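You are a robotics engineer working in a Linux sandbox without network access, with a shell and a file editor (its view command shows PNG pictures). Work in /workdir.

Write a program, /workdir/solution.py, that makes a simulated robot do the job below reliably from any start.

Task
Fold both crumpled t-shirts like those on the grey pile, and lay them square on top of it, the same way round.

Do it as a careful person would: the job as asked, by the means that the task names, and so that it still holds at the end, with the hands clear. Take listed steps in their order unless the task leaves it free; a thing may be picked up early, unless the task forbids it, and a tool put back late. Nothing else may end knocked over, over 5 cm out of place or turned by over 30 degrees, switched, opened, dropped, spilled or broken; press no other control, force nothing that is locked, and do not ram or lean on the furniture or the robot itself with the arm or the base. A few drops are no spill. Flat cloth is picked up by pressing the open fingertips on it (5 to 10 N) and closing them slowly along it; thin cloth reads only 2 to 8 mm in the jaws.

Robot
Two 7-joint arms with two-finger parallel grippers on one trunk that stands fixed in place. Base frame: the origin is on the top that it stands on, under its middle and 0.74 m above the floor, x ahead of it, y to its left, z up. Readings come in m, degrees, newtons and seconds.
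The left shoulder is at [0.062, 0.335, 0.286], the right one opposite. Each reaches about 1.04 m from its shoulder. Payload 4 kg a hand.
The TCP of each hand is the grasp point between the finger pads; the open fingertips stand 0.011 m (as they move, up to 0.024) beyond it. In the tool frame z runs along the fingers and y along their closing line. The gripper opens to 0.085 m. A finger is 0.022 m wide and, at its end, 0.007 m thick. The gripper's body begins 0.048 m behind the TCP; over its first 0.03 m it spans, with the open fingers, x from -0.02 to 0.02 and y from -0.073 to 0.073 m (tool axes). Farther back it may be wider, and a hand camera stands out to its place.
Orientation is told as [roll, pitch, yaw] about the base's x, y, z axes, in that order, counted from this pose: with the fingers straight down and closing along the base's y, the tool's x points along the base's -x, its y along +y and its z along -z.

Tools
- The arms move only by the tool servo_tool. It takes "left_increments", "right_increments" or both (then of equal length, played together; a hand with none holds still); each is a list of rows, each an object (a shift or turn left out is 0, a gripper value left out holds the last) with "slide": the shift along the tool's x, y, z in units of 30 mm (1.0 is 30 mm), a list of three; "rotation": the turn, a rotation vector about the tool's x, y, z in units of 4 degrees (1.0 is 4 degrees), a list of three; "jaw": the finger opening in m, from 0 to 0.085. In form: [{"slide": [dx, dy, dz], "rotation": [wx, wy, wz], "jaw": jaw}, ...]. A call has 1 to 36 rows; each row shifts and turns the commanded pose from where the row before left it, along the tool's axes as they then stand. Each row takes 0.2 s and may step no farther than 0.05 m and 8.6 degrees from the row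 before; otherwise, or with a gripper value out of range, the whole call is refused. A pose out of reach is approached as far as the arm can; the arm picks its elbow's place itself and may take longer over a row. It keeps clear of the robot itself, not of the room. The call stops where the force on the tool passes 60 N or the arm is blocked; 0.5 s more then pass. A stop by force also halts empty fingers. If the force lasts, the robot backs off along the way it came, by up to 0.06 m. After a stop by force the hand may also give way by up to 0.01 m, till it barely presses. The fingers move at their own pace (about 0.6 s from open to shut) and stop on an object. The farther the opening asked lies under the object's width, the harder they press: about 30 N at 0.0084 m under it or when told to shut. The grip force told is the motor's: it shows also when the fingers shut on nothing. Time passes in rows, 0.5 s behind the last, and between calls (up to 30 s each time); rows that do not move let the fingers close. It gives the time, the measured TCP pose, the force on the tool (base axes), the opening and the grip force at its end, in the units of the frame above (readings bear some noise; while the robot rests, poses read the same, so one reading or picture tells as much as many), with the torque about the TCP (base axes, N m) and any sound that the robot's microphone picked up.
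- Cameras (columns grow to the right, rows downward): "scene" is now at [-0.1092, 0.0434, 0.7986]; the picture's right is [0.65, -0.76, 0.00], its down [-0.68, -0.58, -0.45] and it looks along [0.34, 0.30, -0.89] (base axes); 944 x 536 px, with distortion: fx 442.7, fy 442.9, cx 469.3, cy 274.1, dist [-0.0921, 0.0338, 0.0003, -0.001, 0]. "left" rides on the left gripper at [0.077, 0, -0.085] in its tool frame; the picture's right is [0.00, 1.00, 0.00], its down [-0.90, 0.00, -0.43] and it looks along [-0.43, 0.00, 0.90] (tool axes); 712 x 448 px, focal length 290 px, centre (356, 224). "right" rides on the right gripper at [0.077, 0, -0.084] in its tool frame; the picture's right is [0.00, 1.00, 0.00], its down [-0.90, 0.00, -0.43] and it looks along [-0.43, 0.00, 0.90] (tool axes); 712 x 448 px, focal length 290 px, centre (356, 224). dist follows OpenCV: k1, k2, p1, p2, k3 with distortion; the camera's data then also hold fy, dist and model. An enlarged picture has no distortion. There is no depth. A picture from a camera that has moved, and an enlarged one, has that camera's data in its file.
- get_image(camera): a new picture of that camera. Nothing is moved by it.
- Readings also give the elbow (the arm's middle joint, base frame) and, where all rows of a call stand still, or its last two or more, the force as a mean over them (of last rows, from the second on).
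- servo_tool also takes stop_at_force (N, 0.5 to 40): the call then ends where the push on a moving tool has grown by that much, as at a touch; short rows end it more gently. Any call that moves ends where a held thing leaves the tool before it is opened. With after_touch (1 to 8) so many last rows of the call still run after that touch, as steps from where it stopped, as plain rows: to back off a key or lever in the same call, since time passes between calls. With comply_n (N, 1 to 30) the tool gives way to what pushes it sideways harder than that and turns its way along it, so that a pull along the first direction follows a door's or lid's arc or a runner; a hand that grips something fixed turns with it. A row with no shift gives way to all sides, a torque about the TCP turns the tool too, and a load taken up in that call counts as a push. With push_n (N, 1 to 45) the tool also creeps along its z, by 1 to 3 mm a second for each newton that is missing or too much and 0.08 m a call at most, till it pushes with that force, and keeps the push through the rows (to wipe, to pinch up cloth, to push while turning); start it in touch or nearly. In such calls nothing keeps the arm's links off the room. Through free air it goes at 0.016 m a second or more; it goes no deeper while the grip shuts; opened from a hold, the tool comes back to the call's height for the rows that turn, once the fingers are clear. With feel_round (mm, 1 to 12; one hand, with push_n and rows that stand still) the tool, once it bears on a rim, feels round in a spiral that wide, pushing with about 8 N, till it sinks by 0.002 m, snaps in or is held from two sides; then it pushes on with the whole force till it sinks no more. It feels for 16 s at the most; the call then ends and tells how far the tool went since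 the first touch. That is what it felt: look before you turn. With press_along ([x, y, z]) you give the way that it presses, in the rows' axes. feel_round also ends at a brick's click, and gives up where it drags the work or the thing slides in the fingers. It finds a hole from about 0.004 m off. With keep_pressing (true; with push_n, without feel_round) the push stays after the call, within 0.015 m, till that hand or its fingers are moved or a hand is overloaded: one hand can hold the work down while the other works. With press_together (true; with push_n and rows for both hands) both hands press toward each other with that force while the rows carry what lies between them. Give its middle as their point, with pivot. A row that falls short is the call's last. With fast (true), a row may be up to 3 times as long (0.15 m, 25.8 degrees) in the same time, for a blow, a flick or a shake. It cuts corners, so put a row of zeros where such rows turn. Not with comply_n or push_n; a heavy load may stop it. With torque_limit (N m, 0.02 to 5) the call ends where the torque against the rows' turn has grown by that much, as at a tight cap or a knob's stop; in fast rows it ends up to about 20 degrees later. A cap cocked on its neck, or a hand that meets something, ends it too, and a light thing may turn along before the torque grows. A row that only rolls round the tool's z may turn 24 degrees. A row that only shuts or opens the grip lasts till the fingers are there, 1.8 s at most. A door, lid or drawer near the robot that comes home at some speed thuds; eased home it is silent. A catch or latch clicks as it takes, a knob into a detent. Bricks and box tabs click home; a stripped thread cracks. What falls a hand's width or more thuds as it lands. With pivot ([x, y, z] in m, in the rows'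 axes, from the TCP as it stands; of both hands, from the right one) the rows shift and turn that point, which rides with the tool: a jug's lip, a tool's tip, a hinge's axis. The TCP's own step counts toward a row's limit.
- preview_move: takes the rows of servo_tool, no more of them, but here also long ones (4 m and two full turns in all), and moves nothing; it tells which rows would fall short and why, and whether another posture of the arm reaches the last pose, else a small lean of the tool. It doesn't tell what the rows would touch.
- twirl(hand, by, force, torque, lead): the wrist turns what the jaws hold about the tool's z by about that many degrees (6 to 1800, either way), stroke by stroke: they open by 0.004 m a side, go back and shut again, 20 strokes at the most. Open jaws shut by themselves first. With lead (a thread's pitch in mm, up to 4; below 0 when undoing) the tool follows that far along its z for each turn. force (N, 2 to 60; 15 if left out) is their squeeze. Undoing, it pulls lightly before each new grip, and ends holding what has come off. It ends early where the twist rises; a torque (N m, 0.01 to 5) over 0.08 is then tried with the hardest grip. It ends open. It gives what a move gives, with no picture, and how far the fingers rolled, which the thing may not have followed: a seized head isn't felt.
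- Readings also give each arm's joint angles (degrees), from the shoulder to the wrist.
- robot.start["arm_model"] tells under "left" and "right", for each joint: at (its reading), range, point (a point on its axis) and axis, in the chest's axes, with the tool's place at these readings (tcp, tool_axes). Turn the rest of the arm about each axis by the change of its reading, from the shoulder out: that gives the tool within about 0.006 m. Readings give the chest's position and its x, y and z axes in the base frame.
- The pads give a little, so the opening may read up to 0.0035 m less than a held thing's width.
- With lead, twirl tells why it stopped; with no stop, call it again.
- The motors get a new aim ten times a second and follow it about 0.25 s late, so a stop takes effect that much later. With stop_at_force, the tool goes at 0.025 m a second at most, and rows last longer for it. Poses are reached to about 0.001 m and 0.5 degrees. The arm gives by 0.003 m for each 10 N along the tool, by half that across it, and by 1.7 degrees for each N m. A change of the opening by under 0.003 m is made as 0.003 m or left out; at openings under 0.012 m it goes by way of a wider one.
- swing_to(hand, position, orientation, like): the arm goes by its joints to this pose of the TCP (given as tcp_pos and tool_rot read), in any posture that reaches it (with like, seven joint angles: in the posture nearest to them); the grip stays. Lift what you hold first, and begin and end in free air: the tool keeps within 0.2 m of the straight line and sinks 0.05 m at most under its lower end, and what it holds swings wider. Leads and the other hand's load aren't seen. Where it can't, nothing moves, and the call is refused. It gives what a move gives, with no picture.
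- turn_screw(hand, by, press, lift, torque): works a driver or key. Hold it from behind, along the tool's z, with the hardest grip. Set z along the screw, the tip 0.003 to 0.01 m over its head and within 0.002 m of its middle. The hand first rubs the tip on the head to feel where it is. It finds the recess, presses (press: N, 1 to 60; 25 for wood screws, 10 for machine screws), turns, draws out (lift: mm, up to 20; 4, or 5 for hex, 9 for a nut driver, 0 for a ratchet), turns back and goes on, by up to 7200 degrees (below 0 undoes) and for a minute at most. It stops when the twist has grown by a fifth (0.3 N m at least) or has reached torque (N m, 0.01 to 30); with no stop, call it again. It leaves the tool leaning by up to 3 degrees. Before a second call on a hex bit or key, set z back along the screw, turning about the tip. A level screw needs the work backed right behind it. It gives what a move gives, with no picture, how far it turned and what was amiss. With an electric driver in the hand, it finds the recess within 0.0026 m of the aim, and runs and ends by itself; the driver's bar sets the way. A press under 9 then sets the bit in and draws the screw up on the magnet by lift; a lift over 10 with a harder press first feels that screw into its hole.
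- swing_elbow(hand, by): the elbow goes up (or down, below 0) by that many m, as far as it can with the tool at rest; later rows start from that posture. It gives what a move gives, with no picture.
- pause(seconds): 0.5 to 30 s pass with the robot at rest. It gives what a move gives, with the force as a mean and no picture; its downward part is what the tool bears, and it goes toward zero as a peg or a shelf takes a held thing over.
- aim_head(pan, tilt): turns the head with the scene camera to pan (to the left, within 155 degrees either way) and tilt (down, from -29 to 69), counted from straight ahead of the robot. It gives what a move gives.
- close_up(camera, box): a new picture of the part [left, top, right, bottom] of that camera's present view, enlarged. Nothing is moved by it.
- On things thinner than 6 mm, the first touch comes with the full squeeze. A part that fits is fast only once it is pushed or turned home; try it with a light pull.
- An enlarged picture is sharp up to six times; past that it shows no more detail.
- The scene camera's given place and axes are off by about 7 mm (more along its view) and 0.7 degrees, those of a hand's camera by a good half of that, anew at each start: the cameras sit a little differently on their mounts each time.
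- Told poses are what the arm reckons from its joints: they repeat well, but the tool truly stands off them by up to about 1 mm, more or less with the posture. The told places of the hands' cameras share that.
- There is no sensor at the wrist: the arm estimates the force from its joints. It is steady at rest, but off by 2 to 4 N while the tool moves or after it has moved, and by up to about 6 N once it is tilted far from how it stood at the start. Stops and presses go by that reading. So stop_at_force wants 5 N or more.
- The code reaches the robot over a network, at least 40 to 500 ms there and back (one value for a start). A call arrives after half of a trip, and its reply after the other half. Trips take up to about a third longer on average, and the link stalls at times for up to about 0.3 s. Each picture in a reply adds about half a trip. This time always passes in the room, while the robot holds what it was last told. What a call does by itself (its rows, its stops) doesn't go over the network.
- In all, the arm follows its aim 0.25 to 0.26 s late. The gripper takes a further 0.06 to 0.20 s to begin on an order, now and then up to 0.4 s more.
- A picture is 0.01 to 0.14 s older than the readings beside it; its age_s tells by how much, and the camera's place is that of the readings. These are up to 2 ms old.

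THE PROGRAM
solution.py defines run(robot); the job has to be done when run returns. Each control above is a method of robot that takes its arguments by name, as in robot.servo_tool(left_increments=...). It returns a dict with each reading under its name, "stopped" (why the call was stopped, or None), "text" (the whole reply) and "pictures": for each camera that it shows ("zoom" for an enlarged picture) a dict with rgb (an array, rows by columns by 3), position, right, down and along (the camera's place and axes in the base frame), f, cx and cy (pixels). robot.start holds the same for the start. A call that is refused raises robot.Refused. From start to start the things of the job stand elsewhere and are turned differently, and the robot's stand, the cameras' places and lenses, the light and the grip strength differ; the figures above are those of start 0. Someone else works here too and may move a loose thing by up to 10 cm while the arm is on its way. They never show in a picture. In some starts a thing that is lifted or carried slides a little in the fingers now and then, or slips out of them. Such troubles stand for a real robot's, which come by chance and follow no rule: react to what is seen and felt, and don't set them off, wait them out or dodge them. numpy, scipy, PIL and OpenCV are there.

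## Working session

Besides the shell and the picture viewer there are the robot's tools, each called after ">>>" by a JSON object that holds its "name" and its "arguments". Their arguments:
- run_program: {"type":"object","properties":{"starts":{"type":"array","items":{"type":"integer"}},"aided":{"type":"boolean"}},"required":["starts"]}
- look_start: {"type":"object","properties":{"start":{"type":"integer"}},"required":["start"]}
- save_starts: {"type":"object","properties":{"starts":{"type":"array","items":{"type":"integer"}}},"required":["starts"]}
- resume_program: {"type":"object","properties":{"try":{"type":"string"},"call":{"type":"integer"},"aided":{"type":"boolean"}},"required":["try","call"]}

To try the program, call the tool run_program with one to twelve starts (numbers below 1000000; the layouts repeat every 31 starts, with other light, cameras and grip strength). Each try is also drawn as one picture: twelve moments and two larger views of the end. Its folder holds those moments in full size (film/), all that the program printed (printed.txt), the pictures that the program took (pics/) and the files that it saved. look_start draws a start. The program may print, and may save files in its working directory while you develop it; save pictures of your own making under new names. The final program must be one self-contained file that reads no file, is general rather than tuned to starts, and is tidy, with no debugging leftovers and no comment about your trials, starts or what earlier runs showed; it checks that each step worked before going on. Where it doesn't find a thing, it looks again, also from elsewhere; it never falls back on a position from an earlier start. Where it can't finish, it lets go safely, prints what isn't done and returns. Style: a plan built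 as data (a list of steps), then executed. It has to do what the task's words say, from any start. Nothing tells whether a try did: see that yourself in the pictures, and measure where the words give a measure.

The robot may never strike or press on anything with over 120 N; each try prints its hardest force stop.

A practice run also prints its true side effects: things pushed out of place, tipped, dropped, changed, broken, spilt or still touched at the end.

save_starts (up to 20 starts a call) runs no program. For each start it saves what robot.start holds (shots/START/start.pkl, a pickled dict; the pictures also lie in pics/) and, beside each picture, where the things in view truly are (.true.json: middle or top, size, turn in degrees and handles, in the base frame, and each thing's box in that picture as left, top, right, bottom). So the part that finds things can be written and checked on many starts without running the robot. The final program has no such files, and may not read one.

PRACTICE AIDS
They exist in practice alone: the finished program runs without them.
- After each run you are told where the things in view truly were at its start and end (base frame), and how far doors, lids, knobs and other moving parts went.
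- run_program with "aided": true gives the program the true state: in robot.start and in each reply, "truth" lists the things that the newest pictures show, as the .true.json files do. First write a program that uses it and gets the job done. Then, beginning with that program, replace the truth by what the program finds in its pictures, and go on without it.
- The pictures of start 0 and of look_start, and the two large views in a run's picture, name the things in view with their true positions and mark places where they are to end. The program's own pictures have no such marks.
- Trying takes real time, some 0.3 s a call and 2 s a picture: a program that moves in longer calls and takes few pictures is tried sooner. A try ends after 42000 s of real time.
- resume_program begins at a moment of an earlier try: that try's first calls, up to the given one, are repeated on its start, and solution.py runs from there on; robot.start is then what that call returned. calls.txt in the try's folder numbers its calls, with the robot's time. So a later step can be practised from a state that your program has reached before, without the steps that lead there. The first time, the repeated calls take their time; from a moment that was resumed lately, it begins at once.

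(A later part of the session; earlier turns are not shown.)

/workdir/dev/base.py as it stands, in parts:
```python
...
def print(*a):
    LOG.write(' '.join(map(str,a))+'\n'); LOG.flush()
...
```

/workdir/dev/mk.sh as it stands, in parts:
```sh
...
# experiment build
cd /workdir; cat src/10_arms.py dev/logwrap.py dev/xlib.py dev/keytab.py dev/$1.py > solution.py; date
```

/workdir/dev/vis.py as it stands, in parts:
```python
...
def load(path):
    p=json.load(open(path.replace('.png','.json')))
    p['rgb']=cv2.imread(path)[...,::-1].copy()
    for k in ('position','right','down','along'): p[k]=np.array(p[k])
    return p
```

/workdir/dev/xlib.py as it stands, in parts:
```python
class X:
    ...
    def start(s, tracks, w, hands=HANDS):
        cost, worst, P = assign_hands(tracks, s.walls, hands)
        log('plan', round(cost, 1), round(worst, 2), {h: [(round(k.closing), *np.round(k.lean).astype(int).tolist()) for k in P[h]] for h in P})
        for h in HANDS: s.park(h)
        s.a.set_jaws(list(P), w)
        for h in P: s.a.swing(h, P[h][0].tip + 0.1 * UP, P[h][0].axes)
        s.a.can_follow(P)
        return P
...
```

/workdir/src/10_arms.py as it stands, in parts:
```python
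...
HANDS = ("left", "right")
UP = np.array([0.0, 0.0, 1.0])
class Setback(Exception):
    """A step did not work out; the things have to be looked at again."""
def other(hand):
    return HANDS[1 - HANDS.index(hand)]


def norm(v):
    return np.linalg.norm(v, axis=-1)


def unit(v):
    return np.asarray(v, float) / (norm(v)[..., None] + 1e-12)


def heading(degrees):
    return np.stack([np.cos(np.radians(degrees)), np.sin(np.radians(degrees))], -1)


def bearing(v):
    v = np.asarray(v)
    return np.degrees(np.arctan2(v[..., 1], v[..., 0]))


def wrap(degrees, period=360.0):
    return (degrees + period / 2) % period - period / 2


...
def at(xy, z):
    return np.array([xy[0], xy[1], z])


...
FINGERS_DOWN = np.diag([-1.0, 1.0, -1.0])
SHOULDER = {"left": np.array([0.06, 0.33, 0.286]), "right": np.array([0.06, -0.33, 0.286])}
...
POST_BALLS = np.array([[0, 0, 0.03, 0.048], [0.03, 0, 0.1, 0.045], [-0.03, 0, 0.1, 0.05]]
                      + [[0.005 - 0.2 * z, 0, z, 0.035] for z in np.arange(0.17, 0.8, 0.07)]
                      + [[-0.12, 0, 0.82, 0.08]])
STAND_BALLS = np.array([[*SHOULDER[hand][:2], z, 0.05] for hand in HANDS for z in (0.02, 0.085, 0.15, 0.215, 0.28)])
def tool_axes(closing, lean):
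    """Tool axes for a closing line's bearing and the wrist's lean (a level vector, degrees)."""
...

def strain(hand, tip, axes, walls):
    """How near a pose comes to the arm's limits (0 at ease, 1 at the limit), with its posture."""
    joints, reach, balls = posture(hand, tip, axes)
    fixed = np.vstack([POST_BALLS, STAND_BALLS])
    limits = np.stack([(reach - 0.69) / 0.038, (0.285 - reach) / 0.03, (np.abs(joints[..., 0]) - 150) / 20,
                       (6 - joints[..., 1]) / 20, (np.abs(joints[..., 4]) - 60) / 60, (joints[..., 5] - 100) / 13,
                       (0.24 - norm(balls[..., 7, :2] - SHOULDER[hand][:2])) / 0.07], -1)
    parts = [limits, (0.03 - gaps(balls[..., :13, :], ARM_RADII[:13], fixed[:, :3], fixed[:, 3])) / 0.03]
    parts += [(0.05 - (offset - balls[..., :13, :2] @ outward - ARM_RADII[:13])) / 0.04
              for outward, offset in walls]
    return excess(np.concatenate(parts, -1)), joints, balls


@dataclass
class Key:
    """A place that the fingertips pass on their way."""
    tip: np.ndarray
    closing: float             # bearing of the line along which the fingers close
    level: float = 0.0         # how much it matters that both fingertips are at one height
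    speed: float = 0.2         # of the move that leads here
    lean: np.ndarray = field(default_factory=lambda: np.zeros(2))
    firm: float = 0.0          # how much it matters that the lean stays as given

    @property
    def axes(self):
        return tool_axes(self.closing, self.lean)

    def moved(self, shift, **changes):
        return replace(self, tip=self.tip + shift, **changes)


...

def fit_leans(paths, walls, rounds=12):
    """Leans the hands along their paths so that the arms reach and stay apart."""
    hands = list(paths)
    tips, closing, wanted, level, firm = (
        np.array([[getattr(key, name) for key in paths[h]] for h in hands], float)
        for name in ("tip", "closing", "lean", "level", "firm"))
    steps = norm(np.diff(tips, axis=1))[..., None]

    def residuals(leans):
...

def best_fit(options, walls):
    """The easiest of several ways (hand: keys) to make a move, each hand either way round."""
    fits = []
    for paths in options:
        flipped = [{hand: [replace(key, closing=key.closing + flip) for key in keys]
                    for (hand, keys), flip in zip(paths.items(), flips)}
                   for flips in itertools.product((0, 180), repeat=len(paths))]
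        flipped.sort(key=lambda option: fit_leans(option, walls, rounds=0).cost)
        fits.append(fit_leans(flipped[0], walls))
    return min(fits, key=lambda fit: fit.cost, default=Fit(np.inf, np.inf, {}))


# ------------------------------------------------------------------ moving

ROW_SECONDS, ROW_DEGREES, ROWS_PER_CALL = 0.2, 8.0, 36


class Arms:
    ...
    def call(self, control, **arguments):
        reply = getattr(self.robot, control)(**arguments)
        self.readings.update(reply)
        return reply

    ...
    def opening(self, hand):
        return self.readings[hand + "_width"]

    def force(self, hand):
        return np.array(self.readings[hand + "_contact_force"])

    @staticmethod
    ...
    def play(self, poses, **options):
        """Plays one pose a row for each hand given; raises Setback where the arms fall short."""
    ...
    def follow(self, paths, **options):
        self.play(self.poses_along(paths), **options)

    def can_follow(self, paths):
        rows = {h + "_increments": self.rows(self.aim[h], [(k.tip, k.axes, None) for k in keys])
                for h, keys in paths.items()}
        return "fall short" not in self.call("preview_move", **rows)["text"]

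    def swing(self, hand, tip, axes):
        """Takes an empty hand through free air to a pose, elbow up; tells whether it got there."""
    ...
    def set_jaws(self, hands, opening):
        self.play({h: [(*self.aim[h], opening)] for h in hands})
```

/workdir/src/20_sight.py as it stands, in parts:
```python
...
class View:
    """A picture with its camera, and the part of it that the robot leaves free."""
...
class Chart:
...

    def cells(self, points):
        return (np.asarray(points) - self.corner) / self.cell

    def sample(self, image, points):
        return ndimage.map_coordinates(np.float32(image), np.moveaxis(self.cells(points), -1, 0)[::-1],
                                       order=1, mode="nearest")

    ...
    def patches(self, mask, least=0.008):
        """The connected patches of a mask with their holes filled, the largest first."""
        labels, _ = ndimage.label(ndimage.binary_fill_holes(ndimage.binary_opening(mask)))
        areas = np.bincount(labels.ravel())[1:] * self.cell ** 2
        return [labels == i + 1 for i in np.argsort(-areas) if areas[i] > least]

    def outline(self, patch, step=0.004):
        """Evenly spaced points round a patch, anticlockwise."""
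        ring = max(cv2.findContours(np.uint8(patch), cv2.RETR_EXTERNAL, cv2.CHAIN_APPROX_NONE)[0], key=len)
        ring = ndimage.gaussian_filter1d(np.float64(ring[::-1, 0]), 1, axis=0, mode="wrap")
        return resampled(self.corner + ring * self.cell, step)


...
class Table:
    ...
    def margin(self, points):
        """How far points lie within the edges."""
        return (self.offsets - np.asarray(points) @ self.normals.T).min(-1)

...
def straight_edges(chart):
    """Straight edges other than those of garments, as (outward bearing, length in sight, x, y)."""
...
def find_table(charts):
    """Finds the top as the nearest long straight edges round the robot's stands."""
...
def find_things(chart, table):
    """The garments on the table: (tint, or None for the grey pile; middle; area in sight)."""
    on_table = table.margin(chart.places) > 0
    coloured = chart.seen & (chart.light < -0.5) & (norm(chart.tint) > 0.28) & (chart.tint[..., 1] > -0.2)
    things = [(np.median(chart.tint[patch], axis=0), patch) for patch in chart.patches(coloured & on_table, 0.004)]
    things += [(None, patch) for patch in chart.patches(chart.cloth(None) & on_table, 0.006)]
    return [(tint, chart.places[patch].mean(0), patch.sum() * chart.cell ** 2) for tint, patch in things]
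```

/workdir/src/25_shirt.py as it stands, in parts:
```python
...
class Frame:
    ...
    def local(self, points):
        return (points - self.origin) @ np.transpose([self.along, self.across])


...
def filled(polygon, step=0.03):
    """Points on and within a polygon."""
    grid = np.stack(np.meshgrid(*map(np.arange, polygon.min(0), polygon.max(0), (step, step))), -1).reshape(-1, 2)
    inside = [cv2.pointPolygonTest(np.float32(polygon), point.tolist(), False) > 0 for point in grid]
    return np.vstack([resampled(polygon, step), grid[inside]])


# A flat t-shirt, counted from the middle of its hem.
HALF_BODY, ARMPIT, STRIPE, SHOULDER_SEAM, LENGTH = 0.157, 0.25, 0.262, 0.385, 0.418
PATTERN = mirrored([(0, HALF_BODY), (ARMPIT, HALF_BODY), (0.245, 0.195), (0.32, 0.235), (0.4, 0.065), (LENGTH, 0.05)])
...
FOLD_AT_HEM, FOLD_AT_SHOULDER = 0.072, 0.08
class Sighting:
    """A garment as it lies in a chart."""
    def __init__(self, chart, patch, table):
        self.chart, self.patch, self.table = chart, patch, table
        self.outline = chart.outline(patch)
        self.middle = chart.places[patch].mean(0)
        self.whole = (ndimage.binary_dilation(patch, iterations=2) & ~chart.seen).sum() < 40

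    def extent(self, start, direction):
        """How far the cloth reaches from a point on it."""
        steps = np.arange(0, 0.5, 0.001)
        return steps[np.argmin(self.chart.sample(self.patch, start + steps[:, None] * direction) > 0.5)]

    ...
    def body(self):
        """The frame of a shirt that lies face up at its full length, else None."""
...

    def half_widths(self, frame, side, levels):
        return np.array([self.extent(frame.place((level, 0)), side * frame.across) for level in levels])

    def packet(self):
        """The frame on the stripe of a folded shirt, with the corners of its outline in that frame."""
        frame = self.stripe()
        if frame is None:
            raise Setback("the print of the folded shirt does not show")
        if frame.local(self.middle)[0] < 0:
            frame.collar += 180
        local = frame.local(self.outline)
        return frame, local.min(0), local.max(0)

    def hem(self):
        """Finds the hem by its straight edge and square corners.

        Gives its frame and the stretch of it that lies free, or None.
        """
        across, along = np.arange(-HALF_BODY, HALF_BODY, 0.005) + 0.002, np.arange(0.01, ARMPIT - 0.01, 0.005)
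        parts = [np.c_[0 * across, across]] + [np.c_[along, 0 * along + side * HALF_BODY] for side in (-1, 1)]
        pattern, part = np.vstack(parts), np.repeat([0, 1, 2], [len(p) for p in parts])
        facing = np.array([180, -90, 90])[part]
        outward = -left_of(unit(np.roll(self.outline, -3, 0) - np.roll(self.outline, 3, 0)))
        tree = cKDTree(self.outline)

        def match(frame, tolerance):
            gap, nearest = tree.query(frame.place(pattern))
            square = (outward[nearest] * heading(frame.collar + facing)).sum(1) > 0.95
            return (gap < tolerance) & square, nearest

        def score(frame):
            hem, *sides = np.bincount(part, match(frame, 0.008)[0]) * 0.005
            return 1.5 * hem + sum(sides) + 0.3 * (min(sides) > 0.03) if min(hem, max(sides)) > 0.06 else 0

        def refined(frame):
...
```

```bash
cd /workdir && cat dev/t1.py dev/t2.py dev/keytab.py | cut -c1-260; python3 - <<'E'
import pickle
s=pickle.load(open('/workdir/shots/0/start.pkl','rb')); print(s.keys()); print(s['pictures']['scene'].keys())
print([ (n,pickle.load(open(f'/workdir/shots/{n}/start.pkl','rb'))['head pan, tilt']) for n in range(31)])
D=pickle.load(open('/workdir/runs/019_start5/survey.pkl','rb')); print(D[-1][2]['truth'])
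E
grep -A3 -B3 "stop\|touch" runs/019_start5/log.txt | grep -v " T " | cut -c1-200; grep -E "servo" runs/010_start54/log.txt runs/017_start54/log.txt | cut -c18-230 | head -20
```

```text
exec(open('/workdir/dev/lib.py').read())
for n,(x,y,a) in PILES.items():
    t=time.time(); V=views(n); C=[v.chart((0,0),1.5,0.005) for v in V[:4]]; T=find_table(C)
    print(n,'%.1fs'%(time.time()-t),'ang %.1f'%(bearing(T.normals[0])-a+90),T.offsets,T.offsets-T.normals@[x,y])
    print('    ',[('G' if t is None else 'RT'[int(t[0]<0)],*np.round(m,2).tolist(),round(float(ar),3)) for c in C for t,m,ar in find_things(c,T)])
exec(open('/workdir/dev/lib.py').read())
ims=[]
for n,ks in ((1,(0,1,2)),(13,(0,1,2))):
    V=views(n)
    for k in ks:
        c=V[k].chart((0,0),1.3,.005); g=np.uint8(np.clip(220+300*c.light,0,255)); L=cv2.createLineSegmentDetector().detect(g)[0]
        im=cv2.cvtColor(g,cv2.COLOR_GRAY2BGR); im[~c.seen,0]=255
        for l in L[:,0]:
            if norm(l[:2]-l[2:])>20: cv2.line(im,tuple(l[:2].astype(int)),tuple(l[2:].astype(int)),(0,0,255),1)
        ims.append(im)
cv2.imwrite('dev/a.png',np.vstack([np.hstack(ims[i:i+3]) for i in range(0,6,3)]))
KEYS= {(385.7, 469.3, 274.1): 3, (405.6, 469.3, 274.1): 54, (485.1, 469.3, 274.1): 23, (455.2, 469.3, 274.1): 8, (441.6, 469.3, 274.1): 5, (405.5, 469.3, 274.1): 17, (378.7, 469.3, 274.1): 147, (459.5, 469.3, 274.1): 271, (369.7, 469.3, 274.1): 26, (473.6, 469
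def start_no(robot):
    p=robot.start['pictures']['scene']; return KEYS.get((p['f'],p['cx'],p['cy']))
dict_keys(['stopped', 'text', 'clock', 'left_tcp_pos', 'left_tool_rot', 'left_contact_force', 'left_moment', 'left_width', 'left_grasp_force', 'left_joint angles', 'left_elbow', 'right_tcp_pos', 'right_tool_rot', 'right_contact_force', 'right_moment', 'right_width', 'right_grasp_force', 'right_joint angles', 'right_elbow', 'chest position', 'chest axes', 'head pan, tilt', 'pictures', 'arm_model'])
dict_keys(['position', 'right', 'down', 'along', 'f', 'cx', 'cy', 'fy', 'dist', 'model', 'age_s', 'rgb'])
[(0, [40.6, 63.0]), (1, [-5.2, 65.5]), (2, [-21.2, 55.3]), (3, [12.9, 57.9]), (4, [31.1, 60.8]), (5, [31.2, 55.2]), (6, [38.5, 66.9]), (7, [34.4, 68.1]), (8, [22.5, 61.3]), (9, [13.7, 59.3]), (10, [20.6, 65.8]), (11, [-0.4, 59.6]), (12, [37.3, 65.4]), (13, [32.5, 68.8]), (14, [44.4, 59.9]), (15, [42.7, 59.2]), (16, [14.7, 58.4]), (17, [2.4, 62.9]), (18, [-46.2, 58.0]), (19, [1.9, 61.5]), (20, [19.9, 54.9]), (21, [5.1, 68.8]), (22, [35.4, 65.9]), (23, [1.9, 61.2]), (24, [3.1, 61.9]), (25, [-0.8, 68.5]), (26, [18.2, 60.7]), (27, [-33.6, 64.6]), (28, [-43.6, 61.9]), (29, [-6.7, 64.8]), (30, [-34.8, 62.6])]
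[{'name': 'red t-shirt', 'centre': [0.274, 0.08, 0.026], 'corners': [[0.286, 0.214, 0.008], [0.166, 0.041, 0.008], [0.312, -0.031, 0.005], [0.374, 0.077, 0.031]], 'top_z': 0.073, 'own_corners': [[0.268, 0.098, 0.001], [0.243, 0.036, 0.001], [0.227, -0.003, 0.005], [0.293, 0.177, 0.001]], 'lies_open': 0.24, 'neck': [0.182, 0.01, 0.001]}, {'name': 'teal t-shirt', 'centre': [0.648, 0.383, 0.021], 'corners': [[0.687, 0.53, 0.007], [0.552, 0.334, 0.003], [0.73, 0.252, 0.002], [0.75, 0.463, 0.005]], 'top_z': 0.071, 'own_corners': [[0.671, 0.391, 0.001], [0.722, 0.43, 0.001], [0.752, 0.452, 0.009], [0.58, 0.346, 0.001]], 'lies_open': 0.28, 'neck': [0.737, 0.27, 0.002]}]
[20] swing_t r2/32 t45.3  l0: [0.907 0.647 0.16 ] F[ 0 -1 -1] w0.0605 q[-20  65   0  33   0  42   0]
[21] preview r1/33 tNone 
[22] servo_t r1/34 t47.0  l3: [0.908 0.647 0.063] F[ 1 -1  1] w0.0605 q[-20  71   1  39   0  30   0]
[23] servo_t r2/36 t49.8 stopped in row 10 (left hand): the force on the tool changed by as much as was asked; the commanded pose now lies on the row's line, as far along as the tool got l13: [0.907 0
stopped in row 10 (left hand): the force on the tool changed by as much as was asked; the commanded pose now lies on the row's line, as far along as the tool got
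[24] servo_t r22/58 t54.7  l21: [0.624 0.363 0.042] F[ 0 -2  0] w0.0605 q[ 21  43  20 122 -17 -19 -13]
[25] servo_t r8/66 t56.3  l3: [0.624 0.363 0.143] F[ 2 -1 -2] w0.0605 q[ 31  30  34 120 -19  -1  -8]
[26] swing_t r1/67 t57.3  r0: [ 0.474 -0.403  0.3  ] F[1 1 0] w0.0851 q[-10  15   0  86   0  79   1]
log.txt:[3] servo_t r1/13 t72.7  l1: [0.473 0.402 0.3  ] F[ 1  0 -1] w0.0352 q[-8 15  3 85 -1 79  1] r1: [ 0.474 -0.403  0.3  ] F[0 1 0] w0.0348 q[-9 15  2 86  0 79  1]
log.txt:[7] servo_t r1/22 t83.0  l2: [0.497 0.112 0.031] F[ 0  0 -1] w0.0352 q[25 42 -2 97  2 42 62] r2: [ 0.497 -0.163  0.031] F[0 0 0] w0.0348 q[ 20  40   0 101   0  39  69]
log.txt:[8] servo_t r146/168 t96.0  l10: [0.497 0.112 0.003] F[-1  0  1] w0.0035 q[25 45 -2 98  2 38 62] r10: [ 0.497 -0.163  0.003] F[0 0 4] w0.0032 q[ 20  43  -1 102   1  35  69]
log.txt:[9] servo_t r65/233 t103.0  l32: [0.1   0.137 0.011] F[-1 -2  2] w0.004 q[ 66  32  -8 139   0  22  17] r32: [ 0.1   -0.138  0.011] F[0 1 1] w0.0032 q[ 66  32  -7 139  -1  22  18]
log.txt:[11] servo_t r13/249 t105.5  l6: [0.085 0.138 0.101] F[1 0 0] w0.0248 q[ 65  14 -12 135  -3  43  16] r6: [ 0.085 -0.138  0.101] F[0 1 0] w0.0253 q[ 66  15 -10 134  -3  44  17]
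log.txt:[3] servo_t r1/6 t118.4  l1: [0.474 0.403 0.301] F[-1 -1  0] w0.03 q[-8 15  2 85  0 79  1] r1: [ 0.474 -0.403  0.299] F[1 2 0] w0.0305 q[-10  15   0  86   0  79   0]
log.txt:[7] servo_t r2/13 t127.5  l4: [ 0.126 -0.098  0.03 ] F[ 0 -2 -1] w0.0295 q[ 76  38  -1 107  -7  37 -69] r4: [ 0.405 -0.11   0.029] F[1 2 1] w0.0305 q[ 33  35   0 113   0  32 -35]
log.txt:[8] servo_t r32/45 t131.2  l10: [ 0.126 -0.098  0.004] F[1 0 3] w0.0027 q[ 76  41  -2 108  -8  33 -68] r10: [ 0.407 -0.109  0.003] F[0 1 5] w0.0032 q[ 32  39   0 114   0  28 -34]
log.txt:[9] servo_t r24/69 t133.9  l10: [0.131 0.033 0.11 ] F[0 0 1] w0.0027 q[ 65  20  -3 122 -11  46 -57] r10: [0.411 0.021 0.11 ] F[0 1 1] w0.0032 q[ 45  35   0  91   0  54 -47]
log.txt:[11] servo_t r28/100 t136.9  l10: [ 0.126 -0.089  0.014] F[ 1  0 -1] w0.0027 q[ 69  42  -4 106 -14  39 -58] r10: [ 0.406 -0.102  0.013] F[1 2 0] w0.0032 q[ 33  38   0 112   0  30 -36]
log.txt:[12] servo_t r15/114 t139.9  l6: [ 0.126 -0.102  0.103] F[0 0 0] w0.0248 q[ 70  33  -3  99 -13  54 -62] r6: [ 0.405 -0.113  0.103] F[ 1  0 -1] w0.0253 q[ 31  27  -1 109   0  44 -34]
log.txt:[14] servo_t r1/118 t145.8  r1: [ 0.405 -0.114  0.103] F[ 1  1 -1] w0.0853 q[ 31  27  -1 109   0  44 -34]
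log.txt:[20] servo_t r1/126 t155.4  l1: [0.474 0.403 0.3  ] F[0 0 0] w0.03 q[-9 16  2 85 -1 80  1] r1: [ 0.473 -0.403  0.3  ] F[0 1 0] w0.0305 q[-10  15   1  86   0  79   1]
log.txt:[24] servo_t r1/133 t165.5  l4: [0.415 0.084 0.03 ] F[ 0 -1  0] w0.03 q[ 34  37  -1 108   0  34 -32] r4: [0.134 0.096 0.029] F[0 2 1] w0.0305 q[ 76  38  -2 108  -5  36 -75]
log.txt:[25] servo_t r65/198 t173.6  l10: [0.414 0.084 0.003] F[ 2 -1  3] w0.0032 q[ 34  40   0 110   0  30 -32] r10: [0.134 0.097 0.004] F[1 1 5] w0.0035 q[ 76  41  -2 108  -5  32 -75]
log.txt:[26] servo_t r55/254 t176.2  l10: [ 0.408 -0.045  0.11 ] F[ 0 -1  0] w0.0032 q[ 36  33  -7  97  -8  43 -34] r10: [ 0.128 -0.034  0.11 ] F[1 2 0] w0.0035 q[ 70  23  -2 116  -6  53 -70]
log.txt:[28] servo_t r66/324 t179.1  l10: [0.414 0.076 0.013] F[-1 -1  0] w0.0032 q[ -3  44 -29 119 -15  14  -1] r10: [0.134 0.087 0.012] F[0 0 0] w0.0035 q[ 76  51   0  85  -5  65 -76]
log.txt:[29] servo_t r17/340 t181.5  l6: [0.414 0.089 0.103] F[ 0 -1 -2] w0.0253 q[ -7  31 -31 116 -16  30  -4] r6: [0.134 0.1   0.103] F[1 1 1] w0.0248 q[ 76  44   0  79  -5  78 -77]
log.txt:[31] servo_t r1/343 t187.0  r1: [0.134 0.1   0.103] F[1 1 1] w0.0853 q[ 76  44   0  79  -5  78 -77]
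```

```bash
cd /workdir && python3 - <<'E'
import re
p='src/10_arms.py'; s=open(p).read()
s=s.replace('''def strain(hand, tip, axes, walls):''','''@dataclass
class Room:
    """What the arms keep clear of: walls as (outward normal, offset), and balls."""
    walls: list = field(default_factory=list)
    balls: np.ndarray = field(default_factory=lambda: np.zeros((0, 4)))

    def plus(self, balls):
        return Room(self.walls, np.vstack([self.balls, balls]))


def strain(hand, tip, axes, room):''')
s=s.replace("fixed = np.vstack([POST_BALLS, STAND_BALLS])","fixed = np.vstack([POST_BALLS, STAND_BALLS, room.balls])")
s=s.replace("SHOULDER[hand][:2])) / 0.07], -1)","SHOULDER[hand][:2])) / 0.07,\n                       (0.07 - balls[..., 3, 2]) / 0.025], -1)")
s=s.replace("for outward, offset in walls]","for outward, offset in room.walls]")
s=s.replace("def fit_leans(paths, walls, rounds=12)","def fit_leans(paths, room, rounds=12)").replace("axes, walls)","axes, room)")
a=s.index("def best_fit"); b=s.index("# ------------------------------------------------------------------ moving")
s=s[:a]+'''def feasible_fits(ways, room, extra_cost=0.0):
    """Those ways (hand: keys) to make a move that the arms can follow, each hand its easier way round."""
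    fits = []
    for paths in ways:
        flipped = [{hand: [replace(key, closing=key.closing + flip) for key in keys]
                    for (hand, keys), flip in zip(paths.items(), flips)}
                   for flips in itertools.product((0, 180), repeat=len(paths))]
        fit = fit_leans(min(flipped, key=lambda option: fit_leans(option, room, rounds=0).cost), room)
        if fit.feasible:
            fits.append(replace(fit, cost=fit.cost + extra_cost))
    return sorted(fits, key=lambda fit: fit.cost)


def easiest(options, room, count=40):
    """The feasible fits of the cheapest options (cost, ways), the easiest first."""
    fits = []
    for cost, ways in sorted(options, key=lambda option: option[0])[:count]:
        if cost == np.inf or len(fits) >= 3 and cost > fits[0].cost:
            break
        fits = sorted(fits + feasible_fits(ways, room, cost), key=lambda fit: fit.cost)
    return fits


'''+s[b:]
s=s.replace('''    def force(self, hand):
        return np.array(self.readings[hand + "_contact_force"])
''','''    def holds(self, hand):
        return THINNEST_GRIP < self.opening(hand) < THICKEST_GRIP

    def key(self, hand):
        """The hand's commanded pose as a key."""
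        tip, axes = self.aim[hand]
        lean = -unit(axes[:2, 2]) * np.degrees(np.arccos(min(-axes[2, 2], 1)))
        upright = tool_axes(90, lean).T @ axes
        return Key(tip, bearing(FINGERS_DOWN @ upright[:, 1]), lean=lean, firm=1)
''')
s=s.replace("ROW_SECONDS, ROW_DEGREES, ROWS_PER_CALL = 0.2, 8.0, 36\n","ROW_SECONDS, ROW_DEGREES, ROWS_PER_CALL = 0.2, 8.0, 36\nTHINNEST_GRIP, THICKEST_GRIP, LET_GO, WIDE_OPEN = 0.0007, 0.02, 0.026, 0.085\n")
s=s.replace('''        self.play({h: [(*self.aim[h], opening)] for h in hands})
''','''        if any(abs(self.opening(hand) - opening) > 0.003 for hand in hands):
            self.play({hand: [(*self.aim[hand], opening)] for hand in hands})

    def park(self, hand, outward=0):
        """Takes a hand out of the way, ahead of its shoulder or turned outward from there."""
        azimuth = outward if hand == "left" else -outward
        tip = at(SHOULDER[hand][:2] + 0.44 * heading(azimuth), 0.3)
        return norm(self.tip(hand) - tip) < 0.005 or self.swing(hand, tip, tool_axes(azimuth - 90, np.zeros(2)))

    def go_to_start(self, fits, opening):
        """Takes the hands to the start of the first fit that the robot can follow; gives its paths."""
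        for fit in fits[:4]:
            for hand in HANDS:
                self.park(hand)
            self.set_jaws(fit.paths, opening)
            if (all(self.swing(hand, keys[0].tip, keys[0].axes) for hand, keys in fit.paths.items())
                    and self.can_follow(fit.paths)):
                return fit.paths
        raise Setback("the arms find no way to make the move")

    def pinch(self, keys, opening):
        """Presses the open fingertips on the cloth and closes them slowly along it."""
        self.follow({hand: [key.moved(0.03 * UP)] for hand, key in keys.items()})
        rows = [(0.015, 1), (0.006, 1), (0, 1), (0.0002, 1), (0.0004, 0.75), (0.0006, 0.5), (0.0008, 0.3),
                (0.001, 0), (0.0012, 0), (0.0014, 0), (0.0016, 0), (0.004, 0), (0.012, 0), (0.025, 0)]
        self.play({hand: [(key.tip + UP * (rise + 0.011 * abs(key.axes[2, 0])), key.axes, opening * share)
                          for rise, share in rows] for hand, key in keys.items()})
        if not all(self.holds(hand) for hand in keys):
            raise Setback("the fingers did not catch the cloth")

    def release(self, keys, away):
        """Opens the fingers a little and draws them off the cloth."""
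        self.play({hand: [(key.tip + at(away * share, rise), key.axes, LET_GO)
                          for rise, share in ((0.0003, 0), (0.0006, 0), (0.001, 0), (0.002, 0.5), (0.015, 1), (0.05, 1))]
                   for hand, key in keys.items()})
''')
open(p,'w').write(s)

p='src/20_sight.py'; s=open(p).read()
s=s.replace('''    def cells(self, points):''','''    def fill_from(self, chart):
        """Takes over from another chart of the same places what this one has not seen."""
        gap = ~self.seen
        for name in ("light", "tint", "stripe", "seen"):
            getattr(self, name)[gap] = getattr(chart, name)[gap]

    def cells(self, points):''')
s=s.replace('''    @property
    def walls(self):''','''    def refine(self, chart):
        """Corrects the front edge by a closer view of it."""
        near = [(np.array(middle) @ self.normals[0], length) for angle, length, *middle in straight_edges(chart)
                if abs(wrap(angle - bearing(self.normals[0]))) < 3]
        near = [(offset, length) for offset, length in near if abs(offset - self.offsets[0]) < 0.04]
        if near:
            self.offsets[0] = max(near, key=lambda edge: edge[1])[0]

    @property
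    def walls(self):''')
open(p,'w').write(s)

p='src/25_shirt.py'; s=open(p).read()
s=s.replace('''        self.whole = (ndimage.binary_dilation(patch, iterations=2) & ~chart.seen).sum() < 40
''','''        self.hidden = chart.sample(ndimage.binary_dilation(~chart.seen, iterations=3), self.outline) > 0.5
''')
s=s.replace('''    def half_widths(self, frame, side, levels):
        return np.array([self.extent(frame.place((level, 0)), side * frame.across) for level in levels])
''','''    def half_widths(self, body, side, levels):
        return np.array([self.extent(body.place((level, 0)), side * body.across) for level in levels])

    def is_open(self, body, side):
        """Whether that side of the body lies spread out, with its sleeve."""
        return (np.abs(self.half_widths(body, side, (0.06, 0.13, 0.2)) - HALF_BODY).max() < 0.022
                and self.half_widths(body, side, (0.28, 0.3, 0.32)).max() > 0.17)

    def is_tucked(self, body, side):
        """Whether that side of the body is folded under, with nothing sticking out."""
        widths = self.half_widths(body, side, np.arange(0.05, 0.36, 0.02))
        return 0.055 < widths.min() and widths.max() < 0.11

    def fold_grips(self, body, side):
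        """Where to take a flat shirt to tuck a side under: near the hem and near the shoulder."""
        shift = np.clip(self.half_widths(body, side, [0.06])[0] - HALF_BODY, -0.012, 0.012)
        hem = STRIPE - self.extent(body.place((STRIPE, side * 0.05)), -body.along)
        return body.place([(hem + 0.035, side * (FOLD_AT_HEM + shift)), (0.35, side * FOLD_AT_SHOULDER)])
''')
s=s.replace('''            return (gap < tolerance) & square, nearest
''','''            return (gap < tolerance) & square & real[nearest], nearest
''')
s=s.replace('''        tree = cKDTree(self.outline)
''','''        tree, real = cKDTree(self.outline), ~self.hidden & (self.table.margin(self.outline) > 0.003)
''')
s=s.replace('''            return 1.5 * hem + sum(sides) + 0.3 * (min(sides) > 0.03) if min(hem, max(sides)) > 0.06 else 0
''','''            local = frame.local(self.outline)
            beyond = ((local[:, 0] < -0.015) | (local[:, 0] < 0.15) & (np.abs(local[:, 1]) > HALF_BODY + 0.015)).sum()
            return (1.5 * hem + sum(sides) + 0.3 * (min(sides) > 0.03) - 0.001 * beyond) * (min(hem, max(sides)) > 0.06)
''')
s=s.replace("HALF_BODY, ARMPIT, STRIPE, SHOULDER_SEAM, LENGTH = 0.157, 0.25, 0.262, 0.385, 0.418","HALF_BODY, ARMPIT, STRIPE, LENGTH = 0.157, 0.25, 0.262, 0.418")
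open(p,'w').write(s)
E
cat > src/30_moves.py <<'E'


# ------------------------------------------------------------------ paths for the hands

PRESSED, HOVER, HAUL_HEIGHT = -0.0015, 0.16, 0.6


def with_hover(keys):
    """Adds the places in free air from which a path begins and at which it ends."""
    first, last = (key.moved(HOVER * UP, level=0, firm=0, speed=0.2) for key in (keys[0], keys[-1]))
    return [first] + keys + [last]


def pair_ways(grips, closing, stages):
    """Ways for two hands to take cloth at two points and carry it through stages.

    A stage is (middle of the grips, how far they have turned, height, speed).
    """
    middle, half, line = np.mean(grips, 0), norm(grips[1] - grips[0]) / 2, bearing(grips[1] - grips[0])
    for hands, at_ease in ((("right", "left"), 90), (("left", "right"), -90)):
        poses = [np.array([*place, wrap(line + turn - at_ease) + at_ease, z, speed])
                 for place, turn, z, speed in [(middle, 0, PRESSED, 0.2)] + stages]
        if max(abs(pose[2] - at_ease) for pose in poses) > 125:
            continue
        dense = poses[:1]
        for start, end in zip(poses, poses[1:]):
            count = int(abs(end[2] - start[2]) // 30) + 1
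            dense += [np.r_[pose[:4], end[4]] for pose in np.linspace(start, end, count + 1)[1:]]
        yield {hand: with_hover([Key(at(pose[:2] + side * half * heading(pose[2]), pose[3]),
                                     closing + pose[2] - dense[0][2], 1.0 if i == 0 else 0.3 * (pose[3] < 0.02), pose[4])
                                 for i, pose in enumerate(dense)]) for hand, side in zip(hands, (-1, 1))}


def lay_ways(held, grips, goal, length, turn_over=False, run=None):
    """Lifts cloth of that length by its edge (frame 'held') till it hangs free, and trails it out into 'goal'.

    With a run, only so much of the length is trailed out.
    """
    bite, aside = held.local(np.mean(grips, 0)) * (1, -1 if turn_over else 1)
    turn, spare = goal.collar - held.collar + 180 * turn_over, length - (run or length)
    stages = [(goal.place((max(along - spare, bite), aside)), turn, z, speed) for along, z, speed in (
        (length - 0.02, length + 0.03, 0.22), (length - 0.02, length - 0.02, 0.1),
        (0.13, 0.1, 0.22), (0.04, 0.025, 0.15), (bite + 0.005, 0.008, 0.1))]
    rising = np.mean(grips, 0) + 0.1 * unit(stages[0][0] - np.mean(grips, 0))
    stages[:0] = [(rising, 0, 0.22, 0.25), ((rising + stages[0][0]) / 2, 0, length + 0.03, 0.25)]
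    return pair_ways(grips, held.collar, stages)


def tuck_ways(grips, outward, height):
    """Lifts a shirt along a fold line till its side hangs, and lays it back over that side."""
    stages = [(np.mean(grips, 0) - outward * inward, 0, z, speed) for inward, z, speed in (
        (0.35 * height, 0.7 * height, 0.15), (height, height + 0.015, 0.15), (0.93 * height, 0.78 * height, 0.12),
        (0.53 * height, 0.32 * height, 0.12), (0.03, 0.025, 0.1), (0.004, 0.013, 0.06))]
    return pair_ways(grips, bearing(outward), stages)


def stack_ways(body, grips, pile, top):
    """Lifts a tucked shirt across its middle and lays it, doubled, on the pile with the hem half under."""
    drop = LENGTH - WAIST - 0.02
    stages = [(np.mean(grips, 0), 0, 0.12, 0.15), (np.mean(grips, 0), 0, top + drop + 0.06, 0.2)]
    stages += [(pile.place((along - FOLD_BEHIND_MIDDLE, 0)), pile.collar - body.collar, top + z, speed)
               for along, z, speed in ((drop + 0.02, drop + 0.06, 0.15), (drop + 0.02, drop + 0.02, 0.05),
                                       (drop - 0.02, drop - 0.035, 0.12), (0.06, 0.045, 0.12), (0, 0.02, 0.06))]
    return pair_ways(grips, body.collar, stages)


def trail_keys(hand, start, landing, end, slant):
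    """From a key on, lifts cloth till it hangs free, lands its low end and trails the rest toward 'end'."""
    grip, base = start.tip[:2], SHOULDER[hand][:2]
    turn = wrap(bearing(end - base) - bearing(grip - base))

    def on_way(share):
        out = grip + (landing - grip) * share - base
        return base + unit(out) * max(norm(out), 0.24)

    spots = [((grip + on_way(slant)) / 2, max(0.3, start.tip[2]), 0)]
    spots += [(on_way(share), HAUL_HEIGHT, share)
              for share in np.linspace(slant, 1, int(norm(landing - grip) // 0.2) + 2)]
    spots += [(landing, 0.44, 1), (landing + (end - landing) * 0.8, 0.06, 1), (end, 0.012, 1)]
    return [Key(at(spot, z), start.closing + share * turn, 0.3 * (z < 0.02), 0.24) for spot, z, share in spots]


def haul_ways(grip, closing, landing, end, slant):
    start = Key(at(grip, PRESSED), closing, 1.0)
    for hand in HANDS:
        if max(norm(np.array([grip, landing, end]) - SHOULDER[hand][:2])) < 0.95:
            yield {hand: with_hover([start] + trail_keys(hand, start, landing, end, slant))}


def tow_ways(start, end, top):
    """Rests the open fingertips on the pile and slides it along."""
    for hand in HANDS:
        out = (start + end) / 2 - SHOULDER[hand][:2]
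        for lean in (-42, -30, -15, 0, 15, 30):
            keys = [Key(at(spot, top), bearing(out) - 90, speed=0.1, lean=lean * unit(out), firm=3)
                    for spot in (start, end)]
            yield {hand: with_hover(keys)}


def push_ways(start, end, inward):
    """Pushes the pile low on its side with the open fingertips, the hand leaning away from it."""
    keys = [Key(at(spot, 0.005), bearing(inward) + 90, 0.25, 0.08, -30 * inward, 0.2)
            for spot in np.linspace(start, end, 3)]
    return ({hand: with_hover([keys[0].moved(at(-0.045 * inward, 0))] + keys + [keys[-1].moved(at(-0.045 * inward, 0))])}
            for hand in HANDS)
E
cat > src/35_eyes.py <<'E'


# ------------------------------------------------------------------ looking

CAMERA_ON_HAND = np.array([0.077, 0, -0.108])
# Turns the hand so that what it pointed at lies in the middle of what the fingers leave free of the picture.
AIM_CAMERA = Rotation.from_euler("y", 10.4, degrees=True).as_matrix()


@dataclass(eq=False)
class Garment:
    """A shirt or the pile, as last seen."""
    name: str
    tint: np.ndarray
    middle: np.ndarray
    height: float
    footprint: np.ndarray = None


class Eyes:
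    """Finds the table and the garments with the head's and the hands' cameras."""

    def __init__(self, arms):
        self.arms, self.table = arms, None

    def view(self, camera):
        return View(self.arms.call("get_image", camera=camera)["pictures"][camera], camera, self.arms)

    def look_round(self):
        """Sweeps the head round, each time with the arms elsewhere; gives the things seen, largest first."""
        for outward in (None, 0, -20, 15):
            if outward is not None:
                for hand in HANDS:
                    self.arms.park(hand, outward)
            charts = []
            for pan in (120, 50, 0, -50, -120):
                self.arms.call("aim_head", pan=pan, tilt=69 if abs(pan) > 90 else 62)
                charts.append(self.view("scene").chart((0, 0), 1.5, 0.005))
            self.table = self.table or find_table(charts)
            yield sorted((thing for chart in charts for thing in find_things(chart, self.table)),
                         key=lambda thing: -thing[2])

    def look_down(self, target, distance):
        """A view from a hand's camera, as nearly from straight above the target as an arm can get."""
        leans = np.vstack([np.zeros((1, 2))] + [tilt * heading(np.arange(0, 360, 30)) for tilt in (8, 16, 26, 38)])
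        rolls = np.arange(0, 360, 20)
        leans, rolls = np.repeat(leans, len(rolls), 0), np.tile(rolls, len(leans))
        gaze = tool_axes(rolls, leans)
        axes = gaze @ AIM_CAMERA
        tips = target - distance * gaze[..., 2] - axes @ CAMERA_ON_HAND
        options = []
        for hand in HANDS:
            near, joints, _ = strain(hand, tips, axes, Room(self.table.walls, parked_balls(other(hand))))
            costs = 3 * (near ** 2).sum(1) + (norm(leans) / 12) ** 2 + (joints[:, 6] / 120) ** 4
            options += [(costs[i], hand, i) for i in np.argsort(costs)[:3]]
        for _, hand, i in sorted(options):
            self.arms.park(other(hand))
            self.arms.set_jaws([hand], WIDE_OPEN)
            if self.arms.swing(hand, tips[i], axes[i]) or self.arms.park(hand) and self.arms.swing(hand, tips[i], axes[i]):
                return self.view(hand)
        return self.view("scene")

    def find_in(self, chart, garment):
        cloth = np.uint8(chart.cloth(garment.tint) & (self.table.margin(chart.places) > -0.03))
        cloth = cv2.morphologyEx(cloth, cv2.MORPH_OPEN, np.ones((3, 3)))
        cloth = cv2.morphologyEx(cloth, cv2.MORPH_CLOSE, cv2.getStructuringElement(cv2.MORPH_ELLIPSE, (11, 11)))
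        return next((Sighting(chart, patch, self.table) for patch in chart.patches(cloth)), None)

    def sight_from_above(self, garment, distance):
        """Looks down at a garment, and once more toward any part of it that is out of sight."""
        view = self.look_down(at(garment.middle, 0), distance)
        self.table.refine(view.chart(garment.middle, 0.5, 0.004))
        chart = view.chart(garment.middle, 0.5, 0.002, garment.height)
        sighting = self.find_in(chart, garment)
        if sighting is not None and sighting.hidden.sum() > 3:
            view = self.look_down(at((sighting.middle + 2 * sighting.outline[sighting.hidden].mean(0)) / 3, 0), distance)
            chart.fill_from(view.chart(garment.middle, 0.5, 0.002, garment.height))
            sighting = self.find_in(chart, garment)
        return sighting

    def sight(self, garment, distance=0.6):
        """How a garment lies now; where it is no longer at its place, it is looked for all round."""
        sighting, rounds = self.sight_from_above(garment, distance), self.look_round()
        while sighting is None:
            things = next(rounds, None)
            if things is None:
                raise Setback(f"{garment.name} is nowhere to be seen")
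            for _, garment.middle, _ in [thing for thing in things if same_colour(thing[0], garment.tint)][:2]:
                sighting = sighting or self.sight_from_above(garment, distance)
        garment.middle, garment.footprint = sighting.middle, filled(sighting.outline)
        return sighting

    def still_there(self, hand, garment, sighting):
        """Whether the cloth under a hovering hand lies as it was sighted."""
        chart = self.view(hand).chart(self.arms.tip(hand)[:2], 0.1, 0.002, garment.height)
        before, now = sighting.chart.sample(sighting.patch, chart.places) > 0.5, chart.cloth(garment.tint)
        if now.sum() > 0.7 * chart.seen.sum() or before[chart.seen].mean() > 0.7:
            return True
        gone = ndimage.binary_erosion(before & ~now & chart.seen, iterations=8)
        come = ndimage.binary_erosion(now & ~before, iterations=12)
        return not (gone.any() or come.any())


def same_colour(tint, other_tint):
    if tint is None or other_tint is None:
        return tint is other_tint
    return unit(tint) @ unit(other_tint) > 0.7
E
```

```text
(no output)
```

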